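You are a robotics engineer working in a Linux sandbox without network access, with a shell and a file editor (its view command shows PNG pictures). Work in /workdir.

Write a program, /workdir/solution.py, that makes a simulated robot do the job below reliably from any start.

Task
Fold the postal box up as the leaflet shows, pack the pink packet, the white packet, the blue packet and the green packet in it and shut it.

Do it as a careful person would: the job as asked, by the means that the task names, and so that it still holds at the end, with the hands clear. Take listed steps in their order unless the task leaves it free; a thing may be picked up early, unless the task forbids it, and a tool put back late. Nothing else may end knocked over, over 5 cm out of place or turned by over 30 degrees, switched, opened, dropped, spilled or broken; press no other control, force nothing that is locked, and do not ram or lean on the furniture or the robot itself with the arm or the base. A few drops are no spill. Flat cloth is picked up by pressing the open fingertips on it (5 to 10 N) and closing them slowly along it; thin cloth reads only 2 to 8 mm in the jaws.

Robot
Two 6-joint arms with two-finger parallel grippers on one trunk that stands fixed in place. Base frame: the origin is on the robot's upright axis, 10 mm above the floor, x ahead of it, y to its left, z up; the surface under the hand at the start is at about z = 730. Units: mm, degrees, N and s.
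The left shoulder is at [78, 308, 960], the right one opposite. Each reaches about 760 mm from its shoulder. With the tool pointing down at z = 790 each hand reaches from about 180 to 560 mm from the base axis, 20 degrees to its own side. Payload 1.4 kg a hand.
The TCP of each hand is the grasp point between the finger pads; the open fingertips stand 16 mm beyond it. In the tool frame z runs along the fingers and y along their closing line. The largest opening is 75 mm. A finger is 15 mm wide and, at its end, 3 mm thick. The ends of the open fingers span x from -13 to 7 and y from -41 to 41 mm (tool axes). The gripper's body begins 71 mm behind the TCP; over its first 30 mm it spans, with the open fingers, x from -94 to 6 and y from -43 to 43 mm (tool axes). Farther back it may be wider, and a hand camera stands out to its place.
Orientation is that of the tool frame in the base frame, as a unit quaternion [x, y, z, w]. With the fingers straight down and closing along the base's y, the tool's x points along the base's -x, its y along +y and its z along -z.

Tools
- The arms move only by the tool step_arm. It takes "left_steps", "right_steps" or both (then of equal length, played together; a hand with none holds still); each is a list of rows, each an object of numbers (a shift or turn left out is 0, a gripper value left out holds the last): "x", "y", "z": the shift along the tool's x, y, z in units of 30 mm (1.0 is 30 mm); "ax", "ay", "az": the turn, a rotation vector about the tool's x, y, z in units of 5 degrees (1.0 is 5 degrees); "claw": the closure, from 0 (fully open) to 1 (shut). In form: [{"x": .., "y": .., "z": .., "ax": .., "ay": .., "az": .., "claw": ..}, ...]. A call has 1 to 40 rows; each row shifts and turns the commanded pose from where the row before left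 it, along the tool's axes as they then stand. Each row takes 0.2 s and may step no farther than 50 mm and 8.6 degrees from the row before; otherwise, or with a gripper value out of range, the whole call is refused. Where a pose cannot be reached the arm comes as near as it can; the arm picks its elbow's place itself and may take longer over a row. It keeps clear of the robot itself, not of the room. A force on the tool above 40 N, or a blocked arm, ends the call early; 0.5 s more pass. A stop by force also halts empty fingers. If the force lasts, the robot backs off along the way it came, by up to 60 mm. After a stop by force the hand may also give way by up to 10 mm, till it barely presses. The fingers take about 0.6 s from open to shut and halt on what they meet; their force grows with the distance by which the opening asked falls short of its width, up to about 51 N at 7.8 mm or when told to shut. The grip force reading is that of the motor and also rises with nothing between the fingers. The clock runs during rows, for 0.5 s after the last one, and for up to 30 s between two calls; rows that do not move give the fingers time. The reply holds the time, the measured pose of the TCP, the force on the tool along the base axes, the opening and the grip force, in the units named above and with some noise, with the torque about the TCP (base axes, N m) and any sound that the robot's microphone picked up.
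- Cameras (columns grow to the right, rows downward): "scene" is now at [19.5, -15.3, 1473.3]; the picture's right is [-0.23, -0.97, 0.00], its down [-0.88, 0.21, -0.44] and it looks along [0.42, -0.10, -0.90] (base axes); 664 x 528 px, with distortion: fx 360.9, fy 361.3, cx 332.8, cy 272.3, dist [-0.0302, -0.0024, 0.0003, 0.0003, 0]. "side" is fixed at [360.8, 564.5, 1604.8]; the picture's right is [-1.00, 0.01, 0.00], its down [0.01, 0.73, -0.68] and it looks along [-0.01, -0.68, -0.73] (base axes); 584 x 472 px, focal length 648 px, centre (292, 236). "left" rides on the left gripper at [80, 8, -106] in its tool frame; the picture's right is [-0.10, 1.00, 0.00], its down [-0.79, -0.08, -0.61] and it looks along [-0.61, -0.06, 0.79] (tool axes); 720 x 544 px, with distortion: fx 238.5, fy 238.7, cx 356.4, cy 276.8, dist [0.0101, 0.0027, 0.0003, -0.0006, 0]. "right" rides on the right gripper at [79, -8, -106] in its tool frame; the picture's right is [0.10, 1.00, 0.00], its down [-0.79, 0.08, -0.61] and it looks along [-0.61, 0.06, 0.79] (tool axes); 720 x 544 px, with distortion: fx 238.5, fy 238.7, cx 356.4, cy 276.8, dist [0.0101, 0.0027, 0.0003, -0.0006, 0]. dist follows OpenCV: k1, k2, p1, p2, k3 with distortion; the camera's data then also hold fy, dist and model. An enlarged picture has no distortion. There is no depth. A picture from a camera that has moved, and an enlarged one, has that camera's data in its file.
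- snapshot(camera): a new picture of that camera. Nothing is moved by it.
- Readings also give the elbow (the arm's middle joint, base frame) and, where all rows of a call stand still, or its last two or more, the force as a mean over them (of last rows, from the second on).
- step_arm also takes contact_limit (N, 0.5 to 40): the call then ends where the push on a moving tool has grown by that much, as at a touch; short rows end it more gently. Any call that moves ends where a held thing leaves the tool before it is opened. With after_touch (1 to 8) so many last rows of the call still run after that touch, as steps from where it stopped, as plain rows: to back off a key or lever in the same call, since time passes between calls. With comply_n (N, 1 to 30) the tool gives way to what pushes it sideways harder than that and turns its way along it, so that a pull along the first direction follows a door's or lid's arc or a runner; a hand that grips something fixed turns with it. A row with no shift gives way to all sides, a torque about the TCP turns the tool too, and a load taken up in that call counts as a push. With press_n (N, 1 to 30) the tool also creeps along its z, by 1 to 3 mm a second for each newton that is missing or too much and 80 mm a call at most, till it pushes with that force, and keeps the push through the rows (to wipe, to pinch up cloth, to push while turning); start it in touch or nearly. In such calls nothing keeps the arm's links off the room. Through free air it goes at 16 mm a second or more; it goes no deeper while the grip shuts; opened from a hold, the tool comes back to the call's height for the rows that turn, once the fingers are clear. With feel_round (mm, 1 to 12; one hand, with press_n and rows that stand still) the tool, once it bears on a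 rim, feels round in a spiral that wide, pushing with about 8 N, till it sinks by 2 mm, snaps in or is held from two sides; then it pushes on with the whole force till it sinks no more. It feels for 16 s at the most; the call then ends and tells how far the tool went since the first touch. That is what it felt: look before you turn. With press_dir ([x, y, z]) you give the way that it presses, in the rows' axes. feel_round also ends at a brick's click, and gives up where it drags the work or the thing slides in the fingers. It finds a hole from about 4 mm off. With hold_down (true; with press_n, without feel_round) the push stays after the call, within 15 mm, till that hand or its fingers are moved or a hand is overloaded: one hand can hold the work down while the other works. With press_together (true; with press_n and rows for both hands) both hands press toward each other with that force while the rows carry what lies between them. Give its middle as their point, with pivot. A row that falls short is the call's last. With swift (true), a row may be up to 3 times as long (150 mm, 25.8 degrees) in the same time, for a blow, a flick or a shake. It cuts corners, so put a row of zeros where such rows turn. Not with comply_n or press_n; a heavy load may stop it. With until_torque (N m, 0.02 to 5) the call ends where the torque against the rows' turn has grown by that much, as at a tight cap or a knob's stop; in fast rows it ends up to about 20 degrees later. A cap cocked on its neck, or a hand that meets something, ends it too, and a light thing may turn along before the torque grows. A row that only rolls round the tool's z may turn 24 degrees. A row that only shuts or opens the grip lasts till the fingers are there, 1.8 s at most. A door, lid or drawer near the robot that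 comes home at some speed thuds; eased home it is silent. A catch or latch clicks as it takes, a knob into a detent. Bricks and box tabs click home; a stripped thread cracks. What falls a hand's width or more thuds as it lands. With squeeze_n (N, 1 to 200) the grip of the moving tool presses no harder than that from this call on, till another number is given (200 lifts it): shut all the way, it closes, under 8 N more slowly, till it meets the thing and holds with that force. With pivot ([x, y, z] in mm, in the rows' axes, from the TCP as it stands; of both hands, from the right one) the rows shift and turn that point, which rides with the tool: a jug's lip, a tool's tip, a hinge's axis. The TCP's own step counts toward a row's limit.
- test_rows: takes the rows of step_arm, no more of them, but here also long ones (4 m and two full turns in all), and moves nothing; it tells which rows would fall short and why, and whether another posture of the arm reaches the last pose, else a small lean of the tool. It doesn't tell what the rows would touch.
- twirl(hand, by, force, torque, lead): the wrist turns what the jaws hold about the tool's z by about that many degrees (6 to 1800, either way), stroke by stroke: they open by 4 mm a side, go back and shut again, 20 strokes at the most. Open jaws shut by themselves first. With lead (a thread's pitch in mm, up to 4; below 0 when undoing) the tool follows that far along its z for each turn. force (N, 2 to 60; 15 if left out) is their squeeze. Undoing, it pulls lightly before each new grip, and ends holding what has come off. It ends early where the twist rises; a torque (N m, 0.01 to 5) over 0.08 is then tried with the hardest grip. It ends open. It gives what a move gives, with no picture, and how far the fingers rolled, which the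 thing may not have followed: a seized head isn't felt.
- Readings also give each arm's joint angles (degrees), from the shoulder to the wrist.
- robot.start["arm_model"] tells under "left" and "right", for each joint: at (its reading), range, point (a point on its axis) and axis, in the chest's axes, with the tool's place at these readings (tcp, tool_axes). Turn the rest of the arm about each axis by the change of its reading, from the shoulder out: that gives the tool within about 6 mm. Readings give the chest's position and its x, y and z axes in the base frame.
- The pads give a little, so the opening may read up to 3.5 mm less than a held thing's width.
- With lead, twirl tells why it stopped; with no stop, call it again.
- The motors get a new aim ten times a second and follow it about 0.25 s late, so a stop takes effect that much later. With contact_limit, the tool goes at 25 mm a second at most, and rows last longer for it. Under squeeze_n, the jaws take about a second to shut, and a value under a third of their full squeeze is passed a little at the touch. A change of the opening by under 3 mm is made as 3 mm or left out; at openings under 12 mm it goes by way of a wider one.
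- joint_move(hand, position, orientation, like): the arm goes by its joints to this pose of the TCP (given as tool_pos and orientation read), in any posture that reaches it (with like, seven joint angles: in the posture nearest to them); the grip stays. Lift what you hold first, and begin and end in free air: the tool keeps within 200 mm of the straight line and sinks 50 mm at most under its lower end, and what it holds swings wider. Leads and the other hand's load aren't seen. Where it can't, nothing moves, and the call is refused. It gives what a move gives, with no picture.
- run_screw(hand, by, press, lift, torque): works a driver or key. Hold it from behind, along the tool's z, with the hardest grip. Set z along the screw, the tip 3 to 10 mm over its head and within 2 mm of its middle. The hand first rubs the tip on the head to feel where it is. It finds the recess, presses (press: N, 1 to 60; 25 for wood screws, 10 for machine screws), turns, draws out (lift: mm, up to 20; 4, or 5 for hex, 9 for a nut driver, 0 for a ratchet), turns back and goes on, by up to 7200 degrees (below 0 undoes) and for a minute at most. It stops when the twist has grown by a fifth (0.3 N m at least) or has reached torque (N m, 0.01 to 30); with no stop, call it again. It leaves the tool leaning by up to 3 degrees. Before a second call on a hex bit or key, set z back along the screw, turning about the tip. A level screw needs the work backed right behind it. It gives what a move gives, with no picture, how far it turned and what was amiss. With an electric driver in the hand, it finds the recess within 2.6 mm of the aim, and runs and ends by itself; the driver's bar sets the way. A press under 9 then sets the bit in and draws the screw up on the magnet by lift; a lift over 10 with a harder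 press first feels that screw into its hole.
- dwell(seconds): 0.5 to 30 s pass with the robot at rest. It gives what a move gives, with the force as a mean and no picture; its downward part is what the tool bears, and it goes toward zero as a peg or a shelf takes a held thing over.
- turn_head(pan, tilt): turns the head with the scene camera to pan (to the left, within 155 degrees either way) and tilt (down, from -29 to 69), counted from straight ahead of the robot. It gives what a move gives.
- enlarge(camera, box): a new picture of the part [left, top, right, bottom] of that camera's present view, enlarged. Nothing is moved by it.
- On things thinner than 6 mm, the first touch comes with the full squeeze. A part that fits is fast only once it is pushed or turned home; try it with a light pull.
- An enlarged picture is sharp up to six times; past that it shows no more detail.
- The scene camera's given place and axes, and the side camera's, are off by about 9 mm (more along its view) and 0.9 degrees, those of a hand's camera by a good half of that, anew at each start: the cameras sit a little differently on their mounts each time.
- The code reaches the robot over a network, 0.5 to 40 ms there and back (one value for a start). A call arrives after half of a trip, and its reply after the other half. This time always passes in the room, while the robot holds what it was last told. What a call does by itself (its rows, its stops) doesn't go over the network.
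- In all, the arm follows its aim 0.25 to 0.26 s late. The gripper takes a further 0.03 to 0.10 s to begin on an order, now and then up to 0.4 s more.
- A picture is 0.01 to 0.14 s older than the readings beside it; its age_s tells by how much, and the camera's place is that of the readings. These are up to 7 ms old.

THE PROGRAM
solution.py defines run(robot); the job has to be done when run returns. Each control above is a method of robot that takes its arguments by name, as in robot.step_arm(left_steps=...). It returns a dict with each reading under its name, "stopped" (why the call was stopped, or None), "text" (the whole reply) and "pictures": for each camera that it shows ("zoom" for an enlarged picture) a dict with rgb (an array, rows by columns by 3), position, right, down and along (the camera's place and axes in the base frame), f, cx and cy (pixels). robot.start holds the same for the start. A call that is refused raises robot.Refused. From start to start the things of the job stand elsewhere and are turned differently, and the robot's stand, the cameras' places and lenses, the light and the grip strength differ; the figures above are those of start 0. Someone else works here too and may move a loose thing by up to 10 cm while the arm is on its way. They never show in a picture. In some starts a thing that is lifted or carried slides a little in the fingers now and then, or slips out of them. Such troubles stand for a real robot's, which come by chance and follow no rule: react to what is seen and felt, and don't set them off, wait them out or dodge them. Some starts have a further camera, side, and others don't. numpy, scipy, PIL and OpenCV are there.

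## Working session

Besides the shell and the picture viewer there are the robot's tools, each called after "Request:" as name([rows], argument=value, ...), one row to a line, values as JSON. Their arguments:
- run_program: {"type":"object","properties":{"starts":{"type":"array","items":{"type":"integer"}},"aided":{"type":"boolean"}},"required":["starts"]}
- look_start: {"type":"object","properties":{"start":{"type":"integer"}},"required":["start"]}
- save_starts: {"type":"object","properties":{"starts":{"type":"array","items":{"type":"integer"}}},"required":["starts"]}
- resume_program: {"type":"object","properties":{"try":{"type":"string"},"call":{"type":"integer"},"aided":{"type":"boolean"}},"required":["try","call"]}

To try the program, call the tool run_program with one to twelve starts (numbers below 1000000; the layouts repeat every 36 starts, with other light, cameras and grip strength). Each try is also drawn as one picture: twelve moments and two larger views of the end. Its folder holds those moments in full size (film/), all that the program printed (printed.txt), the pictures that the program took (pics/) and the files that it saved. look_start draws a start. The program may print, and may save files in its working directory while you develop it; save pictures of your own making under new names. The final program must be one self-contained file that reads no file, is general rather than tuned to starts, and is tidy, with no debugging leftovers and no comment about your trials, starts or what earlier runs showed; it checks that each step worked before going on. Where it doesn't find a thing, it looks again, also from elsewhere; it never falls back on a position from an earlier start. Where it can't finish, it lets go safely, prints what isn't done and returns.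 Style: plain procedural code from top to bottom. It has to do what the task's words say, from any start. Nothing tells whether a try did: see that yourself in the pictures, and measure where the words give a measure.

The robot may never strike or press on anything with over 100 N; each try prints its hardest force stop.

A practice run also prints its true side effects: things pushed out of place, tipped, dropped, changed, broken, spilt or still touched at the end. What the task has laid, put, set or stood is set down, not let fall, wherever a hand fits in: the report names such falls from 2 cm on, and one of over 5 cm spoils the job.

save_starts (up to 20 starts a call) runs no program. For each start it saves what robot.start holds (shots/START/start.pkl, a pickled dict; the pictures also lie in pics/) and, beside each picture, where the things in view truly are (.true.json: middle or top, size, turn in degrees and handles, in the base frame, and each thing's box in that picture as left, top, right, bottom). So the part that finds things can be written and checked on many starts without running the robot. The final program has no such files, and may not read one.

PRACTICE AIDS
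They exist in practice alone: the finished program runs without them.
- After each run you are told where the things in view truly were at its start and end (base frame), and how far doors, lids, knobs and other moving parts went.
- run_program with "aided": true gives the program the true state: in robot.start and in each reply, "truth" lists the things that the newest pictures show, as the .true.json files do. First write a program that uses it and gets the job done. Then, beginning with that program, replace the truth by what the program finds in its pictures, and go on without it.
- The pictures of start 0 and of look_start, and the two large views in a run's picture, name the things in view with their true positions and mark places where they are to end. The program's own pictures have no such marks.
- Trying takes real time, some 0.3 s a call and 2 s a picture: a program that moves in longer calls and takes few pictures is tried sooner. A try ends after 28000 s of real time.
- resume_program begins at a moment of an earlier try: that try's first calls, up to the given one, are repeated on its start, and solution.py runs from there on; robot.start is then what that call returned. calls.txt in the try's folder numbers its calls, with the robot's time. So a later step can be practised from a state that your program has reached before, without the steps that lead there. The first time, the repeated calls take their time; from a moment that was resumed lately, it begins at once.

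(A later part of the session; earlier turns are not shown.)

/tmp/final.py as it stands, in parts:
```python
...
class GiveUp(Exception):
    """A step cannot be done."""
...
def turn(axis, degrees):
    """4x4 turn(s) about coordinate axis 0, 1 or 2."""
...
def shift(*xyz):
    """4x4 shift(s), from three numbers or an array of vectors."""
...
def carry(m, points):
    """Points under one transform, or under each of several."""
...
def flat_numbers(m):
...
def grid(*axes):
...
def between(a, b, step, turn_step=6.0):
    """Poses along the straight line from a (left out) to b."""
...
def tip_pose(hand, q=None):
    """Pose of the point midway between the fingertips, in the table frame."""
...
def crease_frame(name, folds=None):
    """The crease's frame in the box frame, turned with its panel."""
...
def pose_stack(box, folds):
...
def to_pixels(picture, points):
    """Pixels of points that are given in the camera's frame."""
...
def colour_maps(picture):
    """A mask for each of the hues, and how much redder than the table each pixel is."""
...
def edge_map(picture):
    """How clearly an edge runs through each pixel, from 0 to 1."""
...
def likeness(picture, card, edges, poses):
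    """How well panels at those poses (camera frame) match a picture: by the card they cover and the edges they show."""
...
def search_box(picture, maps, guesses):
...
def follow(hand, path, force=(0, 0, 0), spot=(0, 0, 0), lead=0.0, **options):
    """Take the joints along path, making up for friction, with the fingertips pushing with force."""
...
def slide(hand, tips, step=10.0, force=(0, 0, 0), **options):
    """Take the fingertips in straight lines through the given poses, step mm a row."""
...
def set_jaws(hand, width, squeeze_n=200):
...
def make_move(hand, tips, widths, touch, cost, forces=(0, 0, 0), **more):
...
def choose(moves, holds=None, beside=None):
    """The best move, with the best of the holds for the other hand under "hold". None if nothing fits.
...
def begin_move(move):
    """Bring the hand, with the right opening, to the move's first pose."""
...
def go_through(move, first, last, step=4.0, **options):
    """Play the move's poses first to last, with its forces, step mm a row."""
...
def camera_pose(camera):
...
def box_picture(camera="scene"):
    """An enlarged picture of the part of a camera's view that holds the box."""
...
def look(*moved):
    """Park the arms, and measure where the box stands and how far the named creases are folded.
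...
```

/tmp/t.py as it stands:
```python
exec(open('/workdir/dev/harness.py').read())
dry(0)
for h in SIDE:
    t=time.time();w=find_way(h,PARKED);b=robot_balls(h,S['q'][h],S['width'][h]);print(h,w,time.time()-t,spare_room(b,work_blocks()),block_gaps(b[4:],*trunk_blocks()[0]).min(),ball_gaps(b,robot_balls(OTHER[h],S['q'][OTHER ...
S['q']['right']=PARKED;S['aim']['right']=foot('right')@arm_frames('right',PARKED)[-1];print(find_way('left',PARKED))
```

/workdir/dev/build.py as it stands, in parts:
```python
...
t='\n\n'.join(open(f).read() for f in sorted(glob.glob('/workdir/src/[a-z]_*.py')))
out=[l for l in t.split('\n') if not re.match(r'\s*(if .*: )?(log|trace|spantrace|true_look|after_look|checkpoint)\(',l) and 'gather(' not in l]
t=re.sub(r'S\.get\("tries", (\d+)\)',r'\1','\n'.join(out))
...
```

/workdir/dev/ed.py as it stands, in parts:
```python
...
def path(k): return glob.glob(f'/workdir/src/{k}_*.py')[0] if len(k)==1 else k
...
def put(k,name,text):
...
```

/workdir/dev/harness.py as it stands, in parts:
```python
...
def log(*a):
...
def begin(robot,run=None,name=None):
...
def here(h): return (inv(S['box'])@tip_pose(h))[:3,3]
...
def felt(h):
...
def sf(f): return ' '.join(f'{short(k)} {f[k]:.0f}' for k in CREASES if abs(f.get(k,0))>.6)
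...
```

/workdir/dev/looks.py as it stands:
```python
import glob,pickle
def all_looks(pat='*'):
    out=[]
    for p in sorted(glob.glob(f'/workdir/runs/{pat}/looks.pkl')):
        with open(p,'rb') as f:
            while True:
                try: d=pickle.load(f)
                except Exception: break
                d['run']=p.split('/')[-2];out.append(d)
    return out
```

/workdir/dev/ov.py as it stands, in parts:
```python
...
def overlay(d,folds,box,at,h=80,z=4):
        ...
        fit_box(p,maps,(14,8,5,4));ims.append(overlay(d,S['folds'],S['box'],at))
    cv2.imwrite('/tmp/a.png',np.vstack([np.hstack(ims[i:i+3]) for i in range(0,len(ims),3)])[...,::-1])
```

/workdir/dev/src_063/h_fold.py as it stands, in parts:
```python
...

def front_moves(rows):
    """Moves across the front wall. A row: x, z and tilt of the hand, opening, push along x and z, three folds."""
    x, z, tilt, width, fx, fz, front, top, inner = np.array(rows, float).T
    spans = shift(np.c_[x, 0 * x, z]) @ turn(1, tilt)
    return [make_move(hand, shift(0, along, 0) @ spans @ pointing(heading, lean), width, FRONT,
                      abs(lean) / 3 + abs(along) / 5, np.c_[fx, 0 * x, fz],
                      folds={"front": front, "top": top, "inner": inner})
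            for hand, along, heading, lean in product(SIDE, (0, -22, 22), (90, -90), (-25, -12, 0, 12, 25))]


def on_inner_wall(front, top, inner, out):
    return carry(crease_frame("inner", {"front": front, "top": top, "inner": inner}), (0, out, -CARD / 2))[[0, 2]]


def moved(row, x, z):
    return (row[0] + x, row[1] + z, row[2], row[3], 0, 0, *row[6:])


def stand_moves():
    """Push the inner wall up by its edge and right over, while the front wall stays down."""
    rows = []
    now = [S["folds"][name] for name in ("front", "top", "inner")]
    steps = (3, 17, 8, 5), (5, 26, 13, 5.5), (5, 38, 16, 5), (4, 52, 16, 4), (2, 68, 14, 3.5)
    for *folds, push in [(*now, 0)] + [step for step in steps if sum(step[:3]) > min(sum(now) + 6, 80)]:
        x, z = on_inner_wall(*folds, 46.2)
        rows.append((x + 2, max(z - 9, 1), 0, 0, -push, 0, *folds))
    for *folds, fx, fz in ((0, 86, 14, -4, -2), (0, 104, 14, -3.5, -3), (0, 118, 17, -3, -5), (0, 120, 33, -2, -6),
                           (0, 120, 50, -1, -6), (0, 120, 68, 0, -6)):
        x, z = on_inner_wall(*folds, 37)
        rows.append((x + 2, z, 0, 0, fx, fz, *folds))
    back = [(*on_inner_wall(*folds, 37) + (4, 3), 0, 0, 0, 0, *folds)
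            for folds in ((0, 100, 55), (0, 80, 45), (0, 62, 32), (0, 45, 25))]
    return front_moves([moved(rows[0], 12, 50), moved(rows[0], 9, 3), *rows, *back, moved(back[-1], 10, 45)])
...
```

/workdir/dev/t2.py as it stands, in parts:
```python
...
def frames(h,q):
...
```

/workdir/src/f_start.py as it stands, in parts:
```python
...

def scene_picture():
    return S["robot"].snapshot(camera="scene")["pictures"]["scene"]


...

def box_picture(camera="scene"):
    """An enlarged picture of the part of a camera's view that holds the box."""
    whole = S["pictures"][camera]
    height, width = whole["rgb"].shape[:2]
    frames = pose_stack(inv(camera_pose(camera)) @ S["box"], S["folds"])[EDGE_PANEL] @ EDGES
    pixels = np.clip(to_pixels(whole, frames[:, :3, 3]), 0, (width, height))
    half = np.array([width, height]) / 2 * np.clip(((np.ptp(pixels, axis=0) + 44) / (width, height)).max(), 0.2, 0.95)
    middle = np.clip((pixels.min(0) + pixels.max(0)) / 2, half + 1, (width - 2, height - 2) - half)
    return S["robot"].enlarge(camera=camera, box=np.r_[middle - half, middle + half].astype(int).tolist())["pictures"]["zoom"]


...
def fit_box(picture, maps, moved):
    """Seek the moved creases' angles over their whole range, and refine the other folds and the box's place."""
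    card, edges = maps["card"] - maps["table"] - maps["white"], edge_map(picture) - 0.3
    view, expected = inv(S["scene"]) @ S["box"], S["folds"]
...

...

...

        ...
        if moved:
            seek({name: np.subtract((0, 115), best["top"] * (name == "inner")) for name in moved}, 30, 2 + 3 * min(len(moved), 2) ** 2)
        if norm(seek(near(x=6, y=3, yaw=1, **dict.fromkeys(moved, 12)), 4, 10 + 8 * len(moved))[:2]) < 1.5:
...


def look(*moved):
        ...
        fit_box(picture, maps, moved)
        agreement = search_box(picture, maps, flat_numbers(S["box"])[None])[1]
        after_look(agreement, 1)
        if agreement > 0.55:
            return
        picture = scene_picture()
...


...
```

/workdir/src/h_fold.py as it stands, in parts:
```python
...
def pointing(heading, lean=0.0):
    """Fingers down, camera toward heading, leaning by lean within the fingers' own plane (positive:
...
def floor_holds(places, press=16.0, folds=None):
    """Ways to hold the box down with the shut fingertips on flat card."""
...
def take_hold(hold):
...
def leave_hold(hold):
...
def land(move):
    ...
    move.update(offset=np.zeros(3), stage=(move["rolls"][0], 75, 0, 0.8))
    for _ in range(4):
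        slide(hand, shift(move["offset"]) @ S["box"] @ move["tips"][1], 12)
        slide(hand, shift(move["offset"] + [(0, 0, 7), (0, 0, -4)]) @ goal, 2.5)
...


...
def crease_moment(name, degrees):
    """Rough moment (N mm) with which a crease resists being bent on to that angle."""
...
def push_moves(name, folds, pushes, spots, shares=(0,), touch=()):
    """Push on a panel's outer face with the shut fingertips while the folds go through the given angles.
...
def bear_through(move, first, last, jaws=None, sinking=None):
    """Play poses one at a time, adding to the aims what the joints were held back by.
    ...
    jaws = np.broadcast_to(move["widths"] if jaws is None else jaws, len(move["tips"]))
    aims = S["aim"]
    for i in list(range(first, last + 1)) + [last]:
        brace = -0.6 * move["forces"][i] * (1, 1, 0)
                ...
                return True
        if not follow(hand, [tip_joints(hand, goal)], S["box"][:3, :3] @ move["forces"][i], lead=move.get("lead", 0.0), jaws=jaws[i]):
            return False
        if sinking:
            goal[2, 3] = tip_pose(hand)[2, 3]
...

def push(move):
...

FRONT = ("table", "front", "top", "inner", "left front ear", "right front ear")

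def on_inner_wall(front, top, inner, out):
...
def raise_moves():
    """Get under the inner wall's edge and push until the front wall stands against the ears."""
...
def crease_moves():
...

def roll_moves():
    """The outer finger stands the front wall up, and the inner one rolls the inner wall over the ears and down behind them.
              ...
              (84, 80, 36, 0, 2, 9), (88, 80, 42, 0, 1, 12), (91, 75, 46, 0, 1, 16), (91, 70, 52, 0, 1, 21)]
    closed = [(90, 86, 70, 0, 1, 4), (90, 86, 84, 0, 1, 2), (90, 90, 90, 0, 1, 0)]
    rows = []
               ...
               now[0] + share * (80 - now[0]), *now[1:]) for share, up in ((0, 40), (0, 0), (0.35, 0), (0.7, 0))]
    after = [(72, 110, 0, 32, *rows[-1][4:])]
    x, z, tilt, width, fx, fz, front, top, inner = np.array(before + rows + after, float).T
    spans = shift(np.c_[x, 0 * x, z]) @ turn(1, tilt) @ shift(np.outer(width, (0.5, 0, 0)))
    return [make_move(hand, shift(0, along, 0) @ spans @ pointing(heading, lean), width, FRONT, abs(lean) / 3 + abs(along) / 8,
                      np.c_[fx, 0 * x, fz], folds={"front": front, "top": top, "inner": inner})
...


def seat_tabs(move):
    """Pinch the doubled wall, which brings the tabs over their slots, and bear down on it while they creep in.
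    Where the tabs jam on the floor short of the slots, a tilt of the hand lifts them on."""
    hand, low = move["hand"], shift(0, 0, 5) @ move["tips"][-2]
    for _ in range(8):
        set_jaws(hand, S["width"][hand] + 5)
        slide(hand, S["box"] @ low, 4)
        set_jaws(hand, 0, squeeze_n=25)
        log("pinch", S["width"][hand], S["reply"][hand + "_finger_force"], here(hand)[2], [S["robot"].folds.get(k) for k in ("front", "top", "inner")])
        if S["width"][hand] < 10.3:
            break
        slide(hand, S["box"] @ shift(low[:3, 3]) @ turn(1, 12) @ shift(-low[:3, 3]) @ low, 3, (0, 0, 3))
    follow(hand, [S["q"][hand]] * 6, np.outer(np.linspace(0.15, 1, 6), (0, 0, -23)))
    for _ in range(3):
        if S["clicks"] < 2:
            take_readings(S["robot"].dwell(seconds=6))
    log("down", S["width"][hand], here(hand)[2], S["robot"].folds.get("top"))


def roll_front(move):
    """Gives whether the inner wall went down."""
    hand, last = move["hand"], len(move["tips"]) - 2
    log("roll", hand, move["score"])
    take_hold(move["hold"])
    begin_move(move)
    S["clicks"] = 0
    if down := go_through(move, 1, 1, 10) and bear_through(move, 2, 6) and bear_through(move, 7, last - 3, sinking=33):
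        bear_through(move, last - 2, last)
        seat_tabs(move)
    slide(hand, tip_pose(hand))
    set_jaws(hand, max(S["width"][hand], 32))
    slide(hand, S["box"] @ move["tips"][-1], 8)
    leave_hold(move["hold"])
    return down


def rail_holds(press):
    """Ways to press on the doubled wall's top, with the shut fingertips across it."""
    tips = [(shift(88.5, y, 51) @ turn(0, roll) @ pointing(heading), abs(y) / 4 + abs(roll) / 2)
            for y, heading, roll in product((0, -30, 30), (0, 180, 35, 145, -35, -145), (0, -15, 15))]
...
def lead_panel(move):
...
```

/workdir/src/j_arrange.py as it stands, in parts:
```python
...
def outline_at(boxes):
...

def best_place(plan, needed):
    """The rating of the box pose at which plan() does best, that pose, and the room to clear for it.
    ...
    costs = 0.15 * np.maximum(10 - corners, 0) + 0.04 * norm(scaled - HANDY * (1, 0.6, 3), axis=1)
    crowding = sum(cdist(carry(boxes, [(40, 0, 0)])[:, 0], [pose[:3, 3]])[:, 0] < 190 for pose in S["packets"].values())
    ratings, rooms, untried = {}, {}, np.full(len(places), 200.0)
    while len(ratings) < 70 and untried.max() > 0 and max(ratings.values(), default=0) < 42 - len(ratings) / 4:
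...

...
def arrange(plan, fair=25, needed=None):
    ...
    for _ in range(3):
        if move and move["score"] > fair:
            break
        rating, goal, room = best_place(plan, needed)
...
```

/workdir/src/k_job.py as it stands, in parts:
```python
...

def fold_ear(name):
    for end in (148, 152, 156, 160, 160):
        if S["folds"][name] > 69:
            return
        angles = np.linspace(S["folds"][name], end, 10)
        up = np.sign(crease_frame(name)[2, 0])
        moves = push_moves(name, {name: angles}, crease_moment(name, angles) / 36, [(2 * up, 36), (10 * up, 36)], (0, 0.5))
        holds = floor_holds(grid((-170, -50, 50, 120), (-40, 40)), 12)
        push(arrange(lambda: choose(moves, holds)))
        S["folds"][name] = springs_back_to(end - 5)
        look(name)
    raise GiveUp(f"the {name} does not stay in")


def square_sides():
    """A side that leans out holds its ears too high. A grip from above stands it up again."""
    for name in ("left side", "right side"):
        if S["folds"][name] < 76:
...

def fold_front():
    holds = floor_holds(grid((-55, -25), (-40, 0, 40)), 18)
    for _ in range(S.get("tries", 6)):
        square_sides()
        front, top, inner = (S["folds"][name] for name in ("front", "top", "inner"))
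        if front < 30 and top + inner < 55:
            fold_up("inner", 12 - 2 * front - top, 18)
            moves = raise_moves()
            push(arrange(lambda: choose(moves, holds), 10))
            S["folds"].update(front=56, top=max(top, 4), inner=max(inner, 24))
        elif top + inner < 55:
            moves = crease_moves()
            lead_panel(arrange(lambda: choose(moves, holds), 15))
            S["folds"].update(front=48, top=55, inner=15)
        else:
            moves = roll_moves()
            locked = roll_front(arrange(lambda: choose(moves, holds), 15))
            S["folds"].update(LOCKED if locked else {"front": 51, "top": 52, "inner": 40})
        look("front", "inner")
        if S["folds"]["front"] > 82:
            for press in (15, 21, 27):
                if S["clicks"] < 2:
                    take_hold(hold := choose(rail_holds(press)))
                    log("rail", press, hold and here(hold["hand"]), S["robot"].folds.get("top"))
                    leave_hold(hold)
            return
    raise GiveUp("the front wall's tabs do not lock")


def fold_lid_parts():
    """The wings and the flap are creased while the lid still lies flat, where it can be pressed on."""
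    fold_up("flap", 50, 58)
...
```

```bash
cd /workdir/dev && cat > e_.py <<'E'
from ed import *
rep('h','''    closed = [(90, 86, 70, 0, 1, 4), (90, 86, 84, 0, 1, 2), (90, 90, 90, 0, 1, 0)]''','''    closed = [(90, 86, 66, 0, 1, 3), (90, 86, 78, 0, 1, 1), (90, 86, 88, 0, 1, 0)]''')
rep('h','''    after = [(72, 110, 0, 32, *rows[-1][4:])]''','''    after = [(*place, 0, 0, 90, 90, 90) for place in ((82, 24, 0, 13), (85, 24, -15, 13), (51, 20, 0, 75), (51, 115, 0, 75))]''')
put('h','seat_tabs','''def seat_tabs(move):
    """With the jaws round the doubled wall, an inward tilt of the hand levers the tabs over their slots.
    The hand then bears down and eases the tilt off, until it slides and takes the inner wall along."""
    hand, (upright, tilted) = move["hand"], S["box"] @ move["tips"][-4:-2]
    slide(hand, upright, 4)
    set_jaws(hand, 13)
    rep("start",hand)
    slide(hand, tilted, 3)
    rep("tilted",hand)
    follow(hand, [S["want"][hand]] * 6, np.outer(np.linspace(0.15, 1, 6), (0, 0, -21)))
    rep("pressed",hand)
    for tip in between(tilted,upright,100,2.6):
        slide(hand, tip, 0.8, (0, 0, -21))
        rep("ease",hand)
    slide(hand, tip_pose(hand))
''')
put('h','roll_front','''def roll_front(move):
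    """Gives whether the inner wall went down. The hand leaves wide open, or that wall could wedge on its finger."""
    hand, hold, last = move["hand"], move["hold"], len(move["tips"]) - 5
    log("roll", hand, move["score"])
    take_hold(hold)
    begin_move(move)
    S["clicks"] = 0
    if down := go_through(move, 1, 1, 10) and bear_through(move, 2, 6) and bear_through(move, 7, last - 3, sinking=33):
        bear_through(move, last - 2, last)
        for _ in range(3):
            if S["clicks"] < 2:
                go_through(hold, 3, 3)
                seat_tabs(move)
    slide(hand, tip_pose(hand))
    go_through(hold, 3, 3)
    set_jaws(hand, 75)
    slide(hand, S["box"] @ move["tips"][-1 - down:], 8)
    leave_hold(hold)
    return down
''')
rep('h','''jaws=jaws[i]):
            return False
        if sinking:''','''jaws=jaws[i]):
            return bool(sinking and tip_pose(hand)[2, 3] < sinking)
        if sinking:''')
put('k','fold_ear','''def fold_ear(name):
    """The ear's side gives way to the push, inward at first and a little outward later."""
    side = PANELS[name][0]
    for end in (148, 152, 156, 160, 160, 160):
        if S["folds"][name] > 69:
            return
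        angles = np.linspace(S["folds"][name], end, 10)
        leans = np.interp(angles, (45, 100, 150), (15, 0, -3)) * np.clip((angles - angles[0]) / 20, 0, 1)
        outs, up = np.interp(angles, (45, 130), (44, 37)), np.sign(crease_frame(name)[2, 0])
        moves = push_moves(name, {name: angles, side: S["folds"][side] + leans}, crease_moment(name, angles) / outs,
                           [(-2 * up, outs), (6 * up, outs)], (0, 0.5))
        holds = floor_holds(grid((-170, -50, 50, 120), (-40, 40)), 12)
        push(arrange(lambda: choose(moves, holds)))
        S["folds"][name] = springs_back_to(end - 5)
        look(name)
    raise GiveUp(f"the {name} does not stay in")
''')
E
python3 e_.py; cat >> harness.py <<'E'
def rep(m,h):
    if S.get('trace'): log(m,S['width'][h],'z',here(h)[2],'tilt',round(np.degrees(np.arcsin(-(inv(S['box'])@tip_pose(h))[0,2]))),'F',felt(h).round(),*[S['robot'].folds.get(k) for k in ('front','top','inner')],S['clicks'],S['robot'].box[2])
E
cd ..; cat > solution.py <<'E'
exec(open('/workdir/dev/harness.py').read())
def run(robot):
        robot=begin(robot,(98,41),'559');S['trace']=1;S['tries']=1
        global trace
        trace=lambda *a:0
        try: fold_front()
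        except GiveUp as e: log(e)
E
```

```text
(no output)
```

Request:
resume_program(try="098_start41", call=559, aided=true)

```text
start 41: the program ran to its end; ended at 1252 s after 81 calls; force stops 2, the hardest at 62 N; side effects: none; picture: runs/104_start41/film.png
truly, at the start (base frame, mm): postal box middle [381.0, -161.0, 745.0], turned 140.0 degrees; packet middle [570.0, 20.0, 756.0], turned -130.0 degrees; postal box inside top [380.0, -163.0, 746.0], turned 140.0 degrees; packet middle [583.0, 258.0, 753.0], turned -56.0 degrees; packet middle [585.0, 146.0, 754.0], turned -4.0 degrees; packet middle [702.0, -26.0, 757.0], turned -122.0 degrees; postal box back wall middle [307.0, -250.0, 745.0], turned to -0.0 degrees (shut 90.0, open 0.0); postal box right side middle [281.0, -77.0, 745.0], turned to 0.0 degrees (shut 90.0, open 0.0); postal box left side middle [481.0, -246.0, 745.0], turned to 0.0 degrees (shut 90.0, open 0.0); postal box right back ear middle [207.0, -165.0, 745.0], turned to 0.0 degrees (shut 90.0, open 0.0); postal box left back ear middle [407.0, -334.0, 745.0], turned to 0.0 degrees (shut 90.0, open 0.0); postal box lid middle [235.0, -334.0, 745.0], turned to 0.0 degrees (shut 90.0, open 0.0); postal box front wall middle [456.0, -73.0, 745.0], turned to -0.0 degrees (shut 90.0, open 0.0); postal box wall top middle [473.0, -52.0, 745.0], turned to -0.0 degrees (shut 90.0, open 0.0); postal box right lid wing middle [141.0, -259.0, 745.0], turned to 0.0 degrees (shut 90.0, open 0.0); postal box left lid wing middle [326.0, -415.0, 745.0], turned to 0.0 degrees (shut 90.0, open 0.0)
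truly, at the end (base frame, mm): postal box middle [421.0, 27.0, 745.0], turned 169.0 degrees; packet middle [307.0, -648.0, 756.0], turned 125.0 degrees; postal box inside top [421.0, 26.0, 746.0], turned 169.0 degrees; packet middle [583.0, 258.0, 753.0], turned -56.0 degrees; packet middle [648.0, 177.0, 754.0], turned -12.0 degrees; packet middle [702.0, -26.0, 757.0], turned -122.0 degrees; postal box leaflet middle [538.0, -430.0, 876.0], turned -131.0 degrees; postal box lid flap middle [361.0, -300.0, 745.0], turned to 0.0 degrees (shut 90.0, open 0.0); postal box right lid wing middle [261.0, -176.0, 745.0], turned to 0.1 degrees (shut 90.0, open 0.0); postal box lid middle [380.0, -195.0, 745.0], turned to 0.0 degrees (shut 90.0, open 0.0)
truly, parts that move: postal box back wall turns from 90 (shut) to 0 (open) degrees: -0 at the start, -0 to 5 on the way, -0 at the end; postal box right side turns from 90 (shut) to 0 (open) degrees: 0 at the start, 0 to 90.7 on the way, 88.8 at the end; postal box left side turns from 90 (shut) to 0 (open) degrees: 0 at the start, 0 to 91.9 on the way, 88.8 at the end; postal box right back ear turns from 90 (shut) to 0 (open) degrees: 0 at the start, 0 to 80.7 on the way, 80.5 at the end; postal box left back ear turns from 90 (shut) to 0 (open) degrees: 0 at the start, 0 to 76.5 on the way, 76.4 at the end; postal box lid turns from 90 (shut) to 0 (open) degrees: 0 at the start, 0 to 0 on the way, 0 at the end; postal box front wall turns from 90 (shut) to 0 (open) degrees: -0 at the start, -0 to 90.5 on the way, 89.5 at the end; postal box wall top turns from 90 (shut) to 0 (open) degrees: -0 at the start, -0 to 91.8 on the way, 79.1 at the end
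```

```bash
cd /workdir; dev/o | cut -c1-110
```

```text
/workdir/runs/104_start41
[559] roll left 46.6
[580] STOPPED stopped in row 3 (left hand): the force on the tool passed its limit at 62 N 
[581] STOPPED stopped in row 3 (left hand): the held thing left the tool
[584] STOPPED stopped in row 3 (left hand): the held thing left the tool
[585] STOPPED stopped in row 1 (left hand): the held thing left the tool
[592] start 14.1 z 19.6 tilt 1 F [ 1. -0.  5.] 89.8 69.6 108.4 0 0
[593] tilted 12.4 z 28.8 tilt -12 F [ 2. -1. -1.] 90.5 68.8 111.2 0 1
[594] pressed 12.1 z 22.6 tilt -11 F [  2.  -0. -19.] 90.5 68.5 111.5 0 0
[595] ease 10.8 z 22.5 tilt -8 F [  1.  -0. -19.] 90.5 68.4 111.6 0 0
[596] ease 10.1 z 22.4 tilt -6 F [  1.  -1. -20.] 90.5 68.4 111.6 0 0
[597] STOPPED stopped in row 4 (left hand): the force on the tool passed its limit at 47 N 
[597] ease 14.1 z 6.7 tilt -4 F [0. 0. 0.] 90.5 68.7 105.9 0 0
[598] ease 14.0 z 3.4 tilt -4 F [  1.   0. -12.] 89.9 69.5 105.5 0 0
[599] ease 13.3 z 3.3 tilt -1 F [  1.   0. -13.] 89.5 70.0 105.0 0 0
[600] ease 13.2 z 3.1 tilt 1 F [  1.   0. -12.] 89.5 70.0 105.1 0 0
[604] STOPPED stopped in row 1 (left hand): the held thing left the tool
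[605] start 13.1 z 10.4 tilt 1 F [-0. -0. -0.] 89.5 69.9 105.0 0 0
[606] tilted 13.3 z 27.2 tilt -13 F [ 1. -0.  1.] 90.5 68.5 110.1 0 5
[607] STOPPED stopped in row 3 (left hand): the held thing left the tool
[608] pressed 15.2 z 7.9 tilt -12 F [  0.   0. -14.] 90.5 73.6 106.6 0 0
[609] ease 13.8 z 7.6 tilt -10 F [  0.   0. -14.] 90.5 74.9 105.3 0 0
[610] STOPPED stopped in row 4 (left hand): the held thing left the tool
[611] ease 13.6 z 3.8 tilt -6 F [  1.   0. -13.] 89.6 75.8 103.0 0 0
[612] ease 13.5 z 4.0 tilt -6 F [  1.   0. -13.] 89.8 75.9 103.0 0 0
[613] ease 13.2 z 3.8 tilt -4 F [  1.   0. -13.] 89.6 76.0 102.9 0 0
[614] ease 13.3 z 3.4 tilt -2 F [  1.   0. -12.] 89.6 76.0 102.9 0 0
[615] ease 13.3 z 2.7 tilt 1 F [  1.   0. -12.] 89.6 76.0 102.9 0 0
[619] start 13.2 z 15.9 tilt 1 F [ 1. -0.  6.] 89.6 76.3 102.6 0 0
[620] tilted 13.9 z 22.8 tilt -13 F [2. 0. 2.] 90.5 77.7 102.7 0 0
[621] pressed 14.2 z 17.0 tilt -12 F [  1.  -0. -18.] 90.5 78.6 101.8 0 0
[622] TEXT heard: click, click
[622] ease 14.2 z 9.1 tilt -10 F [  0.   0. -15.] 90.5 79.4 101.1 2 0
[623] STOPPED stopped in row 4 (left hand): the held thing left the tool
[624] ease 13.1 z 3.9 tilt -6 F [  1.   0. -12.] 89.8 79.1 99.9 2 0
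[625] ease 12.9 z 3.9 tilt -6 F [  1.   0. -13.] 89.9 79.1 99.9 2 0
[626] ease 12.7 z 3.7 tilt -3 F [  1.   0. -13.] 89.5 79.1 99.9 2 0
[627] ease 12.8 z 3.4 tilt -1 F [  1.   0. -13.] 89.5 79.1 99.9 2 0
[628] ease 12.8 z 3.0 tilt 1 F [  1.   0. -12.] 89.5 79.1 99.9 2 0
[640] look [420.  18.  80.] err [0.1 0.1 0.7] 0.94 1.00 front 90/90 inner 102/100
```

```bash
cd /workdir && grep -ohE "limit at [0-9]+" runs/*/o.txt | awk '{print $3}' | sort -n | tr '\n' ' '; echo; python3 dev/t.py 104,41 98,41 559 left front,top,inner,left_front_ear,right_front_ear 573 586 | cut -c1-100
```

```text
40 40 40 40 40 40 40 40 40 40 40 40 40 40 40 40 40 40 40 40 42 42 44 44 44 44 45 45 46 47 47 48 58 62 
573 85 61 18 104 100 | w 45.5 0 | F 1 1 2 | at 80 -24 55 z -24 0 -52 | box 0 -0 0 0 
574 85 62 19 105 101 | w 45.5 1 | F 0 -5 3 | at 78 -24 55 z -25 -0 -51 | box 0 -0 0 0 
575 86 68 22 108 104 | w 45.6 1 | F 1 6 6 | at 79 -23 52 z -11 0 -56 | box 0 -0 0 0 
576 83 85 28 99 94 | w 42.6 0 | F 3 7 10 | at 79 -23 41 z -2 0 -57 | box 0 -0 0 0 
577 84 83 32 99 94 | w 42.4 0 | F 3 -2 15 | at 78 -24 40 z 0 0 -57 | box 0 -0 0 0 
578 84 82 36 98 89 | w 42.4 0 | F 3 -4 16 | at 75 -24 38 z 0 -0 -57 | box 0 -0 0 0 
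579 84 78 44 96 89 | w 42.7 0 | F 5 1 20 | at 75 -23 34 z 1 0 -57 | box 0 -0 0 0 
581 88 83 73 90 90 | w 28.3 2 | F -0 -0 -0 | at 80 -20 6 z 0 0 -57 | box -4 -1 0 0 the held thing le
582 88 84 75 90 90 | w 25.9 3 | F 0 -4 -3 | at 79 -21 6 z -3 -0 -57 | box -15 -2 0 0 
584 88 72 91 90 90 | w 20.8 3 | F 0 0 0 | at 83 -22 14 z -2 -1 -57 | box -13 -3 0 0 the held thing l
585 89 77 90 90 90 | w 18.3 3 | F 0 0 0 | at 86 -23 17 z -1 -1 -57 | box -10 -2 0 1 the held thing l
586 89 77 90 90 90 | w 18.3 2 | F 0 -1 -2 | at 86 -23 18 z -1 -1 -57 | box -10 -2 0 1 
```

```bash
cd /workdir/dev && cat > e_.py <<'E'
from ed import *
put('h','roll_moves','''def front_moves(rows):
    """Moves with a finger on either side of the front wall, which end in the poses for seating its tabs and leaving.
    A row: x and z of the inner fingertip, outward tilt of the hand, opening, push along x and z, and the three folds."""
    ending = [(*place, 0, 0, 90, 90, 90) for place in ((80, 9, 0, 16), (85, 17, -14, 16), (51, 20, 0, 75), (51, 115, 0, 75))]
    x, z, tilt, width, fx, fz, front, top, inner = np.array(rows + ending, float).T
    spans = shift(np.c_[x, 0 * x, z]) @ turn(1, tilt) @ shift(np.outer(width, (0.5, 0, 0)))
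    return [make_move(hand, shift(0, along, 0) @ spans @ pointing(heading, lean), width, FRONT, abs(lean) / 3 + abs(along) / 8,
                      np.c_[fx, 0 * x, fz], folds={"front": front, "top": top, "inner": inner})
            for hand, along, heading, lean in product(SIDE, (0, -22, 22, -45, 45), (90, -90), (-25, -12, 0, 12))]


def roll_moves():
    """The outer finger stands the front wall up, and the inner one rolls the inner wall over the ears and down behind them.
    Ears that were dragged into the box hold it up; then it is drawn outward to free them, and pressed again."""
    now = np.array([S["folds"][name] for name in ("front", "top", "inner")])
    over = [(80, 47, 20, 45, 3, 0), (82, 50, 21, 38, 2, 0), (83, 56, 25, 26, 0, 3)]
    pressed = [(84, 62, 34, 12, -2, 8), (86, 62, 42, 3, -2, 12), (88, 60, 48, 0, -1, 15), (90, 58, 54, 0, 0, 17), (90, 58, 58, 0, 0, 19)]
    rocked = [(80, 78, 33, 0, -8, 14), (74, 82, 30, 0, -8, 12), (72, 82, 30, 0, -5, 9), (72, 80, 28, 0, 0, 4), (78, 80, 32, 0, 2, 7),
              (84, 80, 36, 0, 2, 9), (88, 80, 42, 0, 1, 12), (91, 75, 46, 0, 1, 16), (91, 70, 52, 0, 1, 20)]
    closed = [(90, 86, 66, 0, 1, 3), (90, 86, 78, 0, 1, 1), (90, 86, 86, 0, 1, 0)]
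    rows = []
    for front, top, inner, tilt, inward, down in over + pressed + rocked + closed:
        x, z = on_inner_wall(front, top, inner, 37)
        tip = (x - 91.6 + 1j * (z - 1.5)) * np.exp(-1j * np.radians(front)) + 1.5j
        slope = np.radians(front + tilt)
        width = tip.imag / np.sin(slope) if front + tilt > 90 else ((48 - tip) * np.exp(1j * slope)).real
        rows.append((x, z, tilt, width, -inward, -down, front, top, inner))
    start, end = on_inner_wall(*now, 36) + (12, 0), np.array(rows[0][:2])
    before = [(*start + (end - start) * (share, np.sin(share * np.pi / 2)) + (up / 2, up), *rows[0][2:4], -3 * share, 0,
               now[0] + share * (80 - now[0]), *now[1:]) for share, up in ((0, 40), (0, 0), (0.35, 0), (0.7, 0))]
    return front_moves(before + rows)
''')
put('h','seat_tabs','''def seat_tabs(move):
    """With the jaws round the doubled wall, an inward tilt of the hand levers the tabs over their slots.
    The hand then bears down and eases the tilt off, until it slides and takes the inner wall along."""
    hand, (upright, tilted) = move["hand"], S["box"] @ move["tips"][-4:-2]
    go_through(move["hold"], 3, 3)
    set_jaws(hand, 20)
    slide(hand, upright, 4, jaws=16)
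    rep("start",hand)
    slide(hand, tilted, 3)
    rep("tilted",hand)
    follow(hand, [S["want"][hand]] * 8, np.outer(np.linspace(0.12, 1, 8), (0, 0, -20)))
    rep("pressed",hand)
    slide(hand, between(tilted, upright, 99, 1)[7], 0.8, (0, 0, -20))
    log("seat", S["width"][hand], here(hand)[2], S["robot"].folds.get("top"))
    slide(hand, tip_pose(hand))
''')
put('h','roll_front','''def roll_front(move):
    """Gives whether the inner wall is down. The hand leaves wide open, or that wall could wedge on its finger."""
    hand, hold, last = move["hand"], move["hold"], len(move["tips"]) - 5
    log("roll", hand, move["score"])
    take_hold(hold)
    begin_move(move)
    down = go_through(move, 1, 1, 10)
    if down and last > 1:
        S["clicks"] = 0
        if down := bear_through(move, 2, 6) and bear_through(move, 7, last - 3, sinking=31):
            bear_through({**move, "lead": 0.0}, last - 2, last)
    for _ in range(5):
        if down and S["clicks"] < 2:
            seat_tabs(move)
    slide(hand, tip_pose(hand))
    go_through(hold, 3, 3)
    set_jaws(hand, 75)
    slide(hand, S["box"] @ move["tips"][-1 - down:], 8)
    leave_hold(hold)
    return down
''')
rep('h','''    aims = S["aim"]
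    for i in''','''    aims = None if S["unsure"] else S["aim"]
    for i in''')
rep('h','width, FRONT, abs(lean) / 3','width, FRONT + ("floor",), abs(lean) / 3')
put('k','fold_front','''def fold_front():
    """Each round does what the three creases call for next, until both tabs were heard to click and the wall stands."""
    holds = floor_holds(grid((-55, -25), (-40, 0, 40)), 18)
    for _ in range(S.get("tries", 10)):
        front, top, inner = (S["folds"][name] for name in ("front", "top", "inner"))
        if front < 60:
            square_sides()
        if front < 30 and top + inner < 55:
            fold_up("inner", 12 - 2 * front - top, 18)
            moves = raise_moves()
            push(arrange(lambda: choose(moves, holds), 10))
            S["folds"].update(front=56, top=max(top, 4), inner=max(inner, 24))
        elif top + inner < 55:
            moves = crease_moves()
            lead_panel(arrange(lambda: choose(moves, holds), 15))
            S["folds"].update(front=48, top=55, inner=15)
        else:
            moves = roll_moves() if front < 78 else front_moves([(68, z, 0, 40, 0, 0, 90, 90, 90) for z in (85, 14)])
            down = roll_front(arrange(lambda: choose(moves, holds), 15))
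            S["folds"].update(LOCKED if down else {"front": 51, "top": 52, "inner": 40})
        look("front", "inner")
        if S["folds"]["front"] > 82 and S["clicks"] < 2:
            take_hold(hold := choose(rail_holds(18)))
            log("rail", hold and here(hold["hand"]), S["robot"].folds.get("top"))
            leave_hold(hold)
            look("front", "inner")
        if S["folds"]["front"] > 82 and S["clicks"] >= 2:
            return
    if S["folds"]["front"] < 82:
        raise GiveUp("the front wall's tabs do not lock")
''')
E
python3 e_.py; sed -i 's/(log|trace|/(log|rep|trace|/' build.py
```

```text
(no output)
```

Request:
resume_program(try="098_start41", call=559, aided=true)

```text
start 41: the program ran to its end; ended at 1225 s after 64 calls; force stops 1, the hardest at 40 N; side effects: none; picture: runs/105_start41/film.png
truly, at the start (base frame, mm): postal box middle [381.0, -161.0, 745.0], turned 140.0 degrees; packet middle [570.0, 20.0, 756.0], turned -130.0 degrees; postal box inside top [380.0, -163.0, 746.0], turned 140.0 degrees; packet middle [583.0, 258.0, 753.0], turned -56.0 degrees; packet middle [585.0, 146.0, 754.0], turned -4.0 degrees; packet middle [702.0, -26.0, 757.0], turned -122.0 degrees; postal box back wall middle [307.0, -250.0, 745.0], turned to -0.0 degrees (shut 90.0, open 0.0); postal box right side middle [281.0, -77.0, 745.0], turned to 0.0 degrees (shut 90.0, open 0.0); postal box left side middle [481.0, -246.0, 745.0], turned to 0.0 degrees (shut 90.0, open 0.0); postal box right back ear middle [207.0, -165.0, 745.0], turned to 0.0 degrees (shut 90.0, open 0.0); postal box left back ear middle [407.0, -334.0, 745.0], turned to 0.0 degrees (shut 90.0, open 0.0); postal box lid middle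 [235.0, -334.0, 745.0], turned to 0.0 degrees (shut 90.0, open 0.0); postal box front wall middle [456.0, -73.0, 745.0], turned to -0.0 degrees (shut 90.0, open 0.0); postal box wall top middle [473.0, -52.0, 745.0], turned to -0.0 degrees (shut 90.0, open 0.0); postal box right lid wing middle [141.0, -259.0, 745.0], turned to 0.0 degrees (shut 90.0, open 0.0); postal box left lid wing middle [326.0, -415.0, 745.0], turned to 0.0 degrees (shut 90.0, open 0.0)
truly, at the end (base frame, mm): postal box middle [419.0, 34.0, 745.0], turned 169.0 degrees; packet middle [307.0, -648.0, 756.0], turned 125.0 degrees; postal box inside top [418.0, 32.0, 746.0], turned 169.0 degrees; packet middle [583.0, 258.0, 753.0], turned -56.0 degrees; packet middle [648.0, 177.0, 754.0], turned -12.0 degrees; packet middle [702.0, -26.0, 757.0], turned -122.0 degrees; postal box leaflet middle [538.0, -430.0, 876.0], turned -131.0 degrees; postal box lid flap middle [356.0, -293.0, 745.0], turned to 0.0 degrees (shut 90.0, open 0.0); postal box right lid wing middle [257.0, -169.0, 745.0], turned to 0.1 degrees (shut 90.0, open 0.0); postal box lid middle [376.0, -188.0, 745.0], turned to 0.0 degrees (shut 90.0, open 0.0)
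truly, parts that move: postal box back wall turns from 90 (shut) to 0 (open) degrees: -0 at the start, -0 to 1.8 on the way, -0 at the end; postal box right side turns from 90 (shut) to 0 (open) degrees: 0 at the start, 0 to 90.8 on the way, 88.8 at the end; postal box left side turns from 90 (shut) to 0 (open) degrees: 0 at the start, 0 to 92 on the way, 88.8 at the end; postal box right back ear turns from 90 (shut) to 0 (open) degrees: 0 at the start, 0 to 80.7 on the way, 80.6 at the end; postal box left back ear turns from 90 (shut) to 0 (open) degrees: 0 at the start, 0 to 76.5 on the way, 76.4 at the end; postal box lid turns from 90 (shut) to 0 (open) degrees: 0 at the start, 0 to 0 on the way, 0 at the end; postal box front wall turns from 90 (shut) to 0 (open) degrees: -0 at the start, -0 to 90.6 on the way, 89.5 at the end; postal box wall top turns from 90 (shut) to 0 (open) degrees: -0 at the start, -0 to 92.5 on the way, 79.4 at the end
```

```bash
cd /workdir; dev/o | cut -c1-110 | sed 's/stopped in row.*hand)//'
```

```text
/workdir/runs/105_start41
[559] roll left 52.2
[581] STOPPED : the held thing left the tool
[582] STOPPED : the held thing left the tool
[585] STOPPED : the held thing left the tool
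[592] start 15.7 z 10.6 tilt 0 F [ 0.  0. -3.] 89.7 69.7 108.6 0 0
[593] tilted 16.8 z 17.3 tilt -13 F [ 1. -0.  1.] 89.8 69.6 108.7 0 0
[594] pressed 17.8 z 6.6 tilt -12 F [  0.   0. -15.] 90.5 68.6 109.6 0 0
[595] STOPPED : the held thing left the tool
[596] seat 15.2 3.8 73.7
[600] start 16.4 z 6.0 tilt 0 F [-0.  0.  2.] 89.6 75.2 103.7 0 0
[601] tilted 15.9 z 14.1 tilt -13 F [0. 0. 2.] 90.5 76.6 103.7 0 0
[602] pressed 13.1 z 8.4 tilt -10 F [  1.  -0. -15.] 90.6 77.3 103.1 0 0
[603] STOPPED : the force on the tool passed its limit at 40 N 
[603] seat 15.9 7.7 77.5
[607] start 15.8 z 6.5 tilt 0 F [-0.  0.  2.] 89.6 77.5 101.4 0 0
[608] tilted 16.7 z 13.3 tilt -13 F [0. 0. 2.] 90.1 79.0 101.4 0 0
[609] TEXT heard: click, click
[609] pressed 16.8 z 4.9 tilt -13 F [ -0.   0. -15.] 90.5 79.4 100.9 2 0
[610] STOPPED : the held thing left the tool
[611] seat 15.5 3.9 79.4
[623] look [417.  25.  80.] err [-0.6  0.7  0.4] 0.94 1.00 front 90/90 inner 102/100
```

```bash
cd /workdir/dev && cat > e_.py <<'E'
from ed import *
rep('h','((80, 9, 0, 16), (85, 17, -14, 16),','((80, 8, 0, 15), (86, 15, -17, 15),')
rep('h','slide(hand, upright, 4, jaws=16)','slide(hand, upright, 4, jaws=15)')
rep('h','between(tilted, upright, 99, 1)[7], 0.8,','between(tilted, upright, 99, 1)[11], 1,')
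rep('h','''    for _ in range(5):
        if down and''','''    for _ in range(4):
        if down and''')
E
python3 e_.py; cat > /tmp/a.py <<'E'
import sys;sys.path.insert(0,'/workdir/dev')
from ov import *
d=[d for d in all_looks('103_start72*') if d['n']==432][0]
S.update(scene=d['scene'],box=d['box'],folds=dict(d['folds']),packets={});p=d['picture'];maps=colour_maps(p)
card=maps["card"] - maps["table"] - maps["white"];edges=edge_map(p)-.3
tf={**d['folds'],**d['true']};print(sf(tf),p['f'])
for b,f in((d['truebox'],tf),(d['box'],d['folds'])):
  for c,e in((card,0*edges),(0*card,edges)):
    v=np.array([likeness(p,c,e,pose_stack(inv(S['scene'])@b,{**f,'right front ear':a})) for a in range(0,125,4)]);print(round(v[1]),*(v-v[1]).round().astype(int))
a=overlay(d,tf,d['truebox'],(90,0,20),130,2);d2={**d,'picture':{**p,'rgb':np.uint8(np.dstack([edges+.3]*3)*200+40)}}
cv2.imwrite('/tmp/a.png',np.hstack([a,overlay(d2,{**d['folds'],'right front ear':114},d['box'],(90,0,20),130,2)])[100:450,:,::-1])
E
python3 /tmp/a.py
```

```text
inner 1 RS 82 RFE 4 RBE -1 LS 71 LFE 83 532.0
4376 -5 0 0 0 0 0 0 0 0 0 0 0 0 0 0 0 0 0 0 0 0 0 0 0 0 0 0 0 0 0 0 0
346 -2 0 2 1 -1 -3 -5 -5 -5 -4 -5 -8 -11 -12 -11 -11 -14 -16 -17 -17 -18 -16 -15 -14 -8 -5 -7 -8 -4 -4 -5 -8
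4208 -2 0 -5 -6 -6 -6 -7 -7 -7 -7 -7 -7 -7 -7 -7 -7 -7 -7 -7 -7 -7 -7 -7 -7 -7 -7 -7 -7 -7 -7 -7 -7
66 5 0 -4 -3 -3 -4 -5 -6 -7 -10 -13 -13 -12 -12 -15 -17 -18 -18 -19 -20 -17 -17 -15 -11 -7 -5 -6 -3 -2 -4 -6 -10
```

View /tmp/a.png

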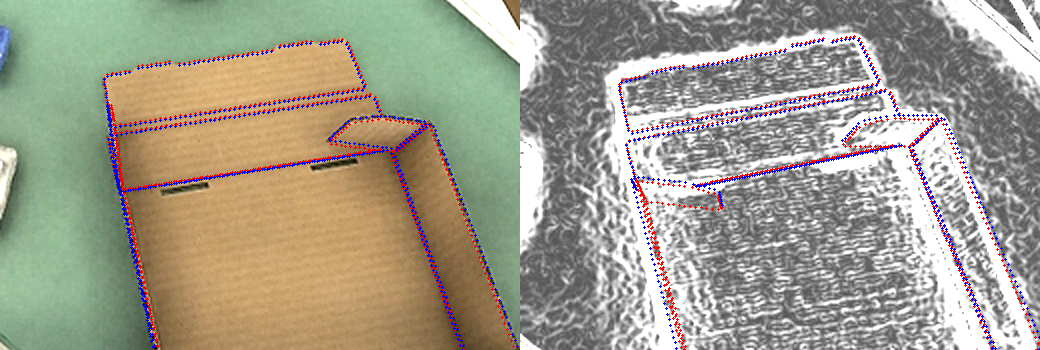

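```bash
cd /workdir/dev && (timeout 500 python3 t_folds.py '103_start76*' > /tmp/old.txt &) ; sleep 5; cat > e_.py <<'E'
from ed import *
put('c','edge_map','''def edge_map(picture, maps):
    """Above zero where an edge runs through a pixel, below it on plain card or table."""
    logs = cv2.GaussianBlur(np.log(picture["rgb"].astype(np.float32) + 12), (0, 0), 0.8)
    steep = np.square(np.gradient(logs, axis=(0, 1))).sum(0).mean(2)
    ground = maps["card"] + maps["table"] + maps["white"]
    return (steep / (steep + 6 * np.median(steep[ground > 0]) + 3e-4) - 0.3) * (cv2.dilate(ground, np.ones((9, 9))) > 0)
''')
rep('f','edge_map(picture) - 0.3','edge_map(picture, maps)')
rep('f','''    frames = pose_stack(inv(camera_pose(camera)) @ S["box"], S["folds"])[EDGE_PANEL] @ EDGES
    pixels = np.clip(to_pixels(whole, frames[:, :3, 3]), 0, (width, height))''','''    points = np.maximum(outline_at(S["box"])[0], (HIDDEN_UP_TO, -np.inf, 0))
    pixels = np.clip(to_pixels(whole, carry(inv(S["scene"]), points)), 0, (width, height))''')
rep('f','''def box_picture(camera="scene"):
    """An enlarged picture of the part of a camera's view that holds the box."""
    whole = S["pictures"][camera]''','''def box_picture():
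    """An enlarged picture of the part of the scene camera's view that holds the box."""
    whole = S["pictures"]["scene"]''')
rep('f','enlarge(camera=camera, box','enlarge(camera="scene", box')
rep('f','''def scene_picture():''','''# The robot's shoulder plate hides the table from the scene camera up to about this x.
HIDDEN_UP_TO = 200


def scene_picture():''')
rep('f','''        agreement = search_box(picture, maps, flat_numbers(S["box"])[None])[1]
''','''        in_sight = np.mean(outline_at(S["box"])[0, :, 0] > HIDDEN_UP_TO)
        agreement = search_box(picture, maps, flat_numbers(S["box"])[None])[1] / max(in_sight, 0.45)
''')
rep('f','''if agreement > 0.55:
            return''','''if agreement > 0.7:
            return''')
rep('f','''np.subtract((0, 115), best["top"] * (name == "inner"))''','''np.subtract((0, 115), best["top"]) if name == "inner" else (0, 96 if "ear" in name else 112)''')
rep('j','''def best_place(plan, needed):''','''def out_of_sight(boxes):
    """A cost for box poses at which the scene camera cannot see all four ears."""
    corners = carry(boxes, grid((-140, 140), (-110, 110), [0]))
    return np.interp(HIDDEN_UP_TO - corners[..., 0].min(-1), (-10, 50), (0, 30))


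def best_place(plan, needed):''')
rep('j','''axis=1)
    crowding''','''axis=1) + out_of_sight(boxes)
    crowding''')
rep('j','''        if move and move["score"] > fair:
            break''','''        if move and move["score"] - out_of_sight(S["box"]) * (len(standing_walls()) > 1) > fair:
            break''')
E
python3 e_.py; sed -i 's/edge_map(p)-.3/edge_map(p,maps)/' ov2.py; timeout 500 python3 t_folds.py '103_start76*' > /tmp/new.txt; sleep 10; for f in old new; do wc -l < /tmp/$f.txt; grep '\*' /tmp/$f.txt | cut -c1-420 | sed 's/103_start76//'; done
```

```text
8
25  576 inner* 24>33/27
35  808 flap* 56>41/37
49  1071 LW* 74>28/39
{'x': '0.1±0.6', 'y': '0.2±0.5', 'w': '0.3±0.3', 'LS*': '0.7±1.3', 'LS': '0.8±1.9', 'RS*': '-0.6±0.9', 'RS': '-1.2±1.7', 'inner': '0.2±1.8', 'LFE*': '-1.4±0.2', 'LFE': '0.3±3.1', 'RFE*': '-1.2±0.0', 'RFE': '0.2±2.9', 'LBE*': '-2.2±0.0', 'LBE': '0.9±1.3', 'RBE*': '1.0±0.0', 'RBE': '0.0±1.4', 'inner*': '-0.0±2.8', 'front*': '-1.0±1.1', 'front': '-0.5±0.8', 'flap*': '1.5±3.2', 'flap': '1.8±0.9', 'RW*': '0.7±0.7', 'LW*':
8
2  136 LS* 35>41/34
3  156 LS* 59>47/40
28  645 front* 90>78/50 LS 89>89/83 inner* 102>180/112 LFE 90>90/82 RS 89>89/83 RFE 90>90/82 LBE 81>68/82 RBE 80>65/80
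49  1071 LW* 74>29/39
{'x': '0.3±1.6', 'y': '0.1±0.7', 'w': '0.3±0.3', 'LS*': '2.5±2.3', 'LS': '1.1±1.2', 'RS*': '-0.6±0.8', 'RS': '-0.8±1.6', 'inner': '0.2±1.8', 'LFE*': '-2.0±0.8', 'LFE': '0.7±3.1', 'RFE*': '-2.2±0.0', 'RFE': '0.2±2.3', 'LBE*': '3.1±0.0', 'LBE': '0.6±2.8', 'RBE*': '0.8±0.0', 'RBE': '-0.3±2.8', 'inner*': '9.4±23.9', 'front*': '5.1±11.4', 'front': '-0.5±0.8', 'flap*': '1.5±2.9', 'flap': '1.8±0.9', 'RW*': '0.7±0.7', 'LW*':
```

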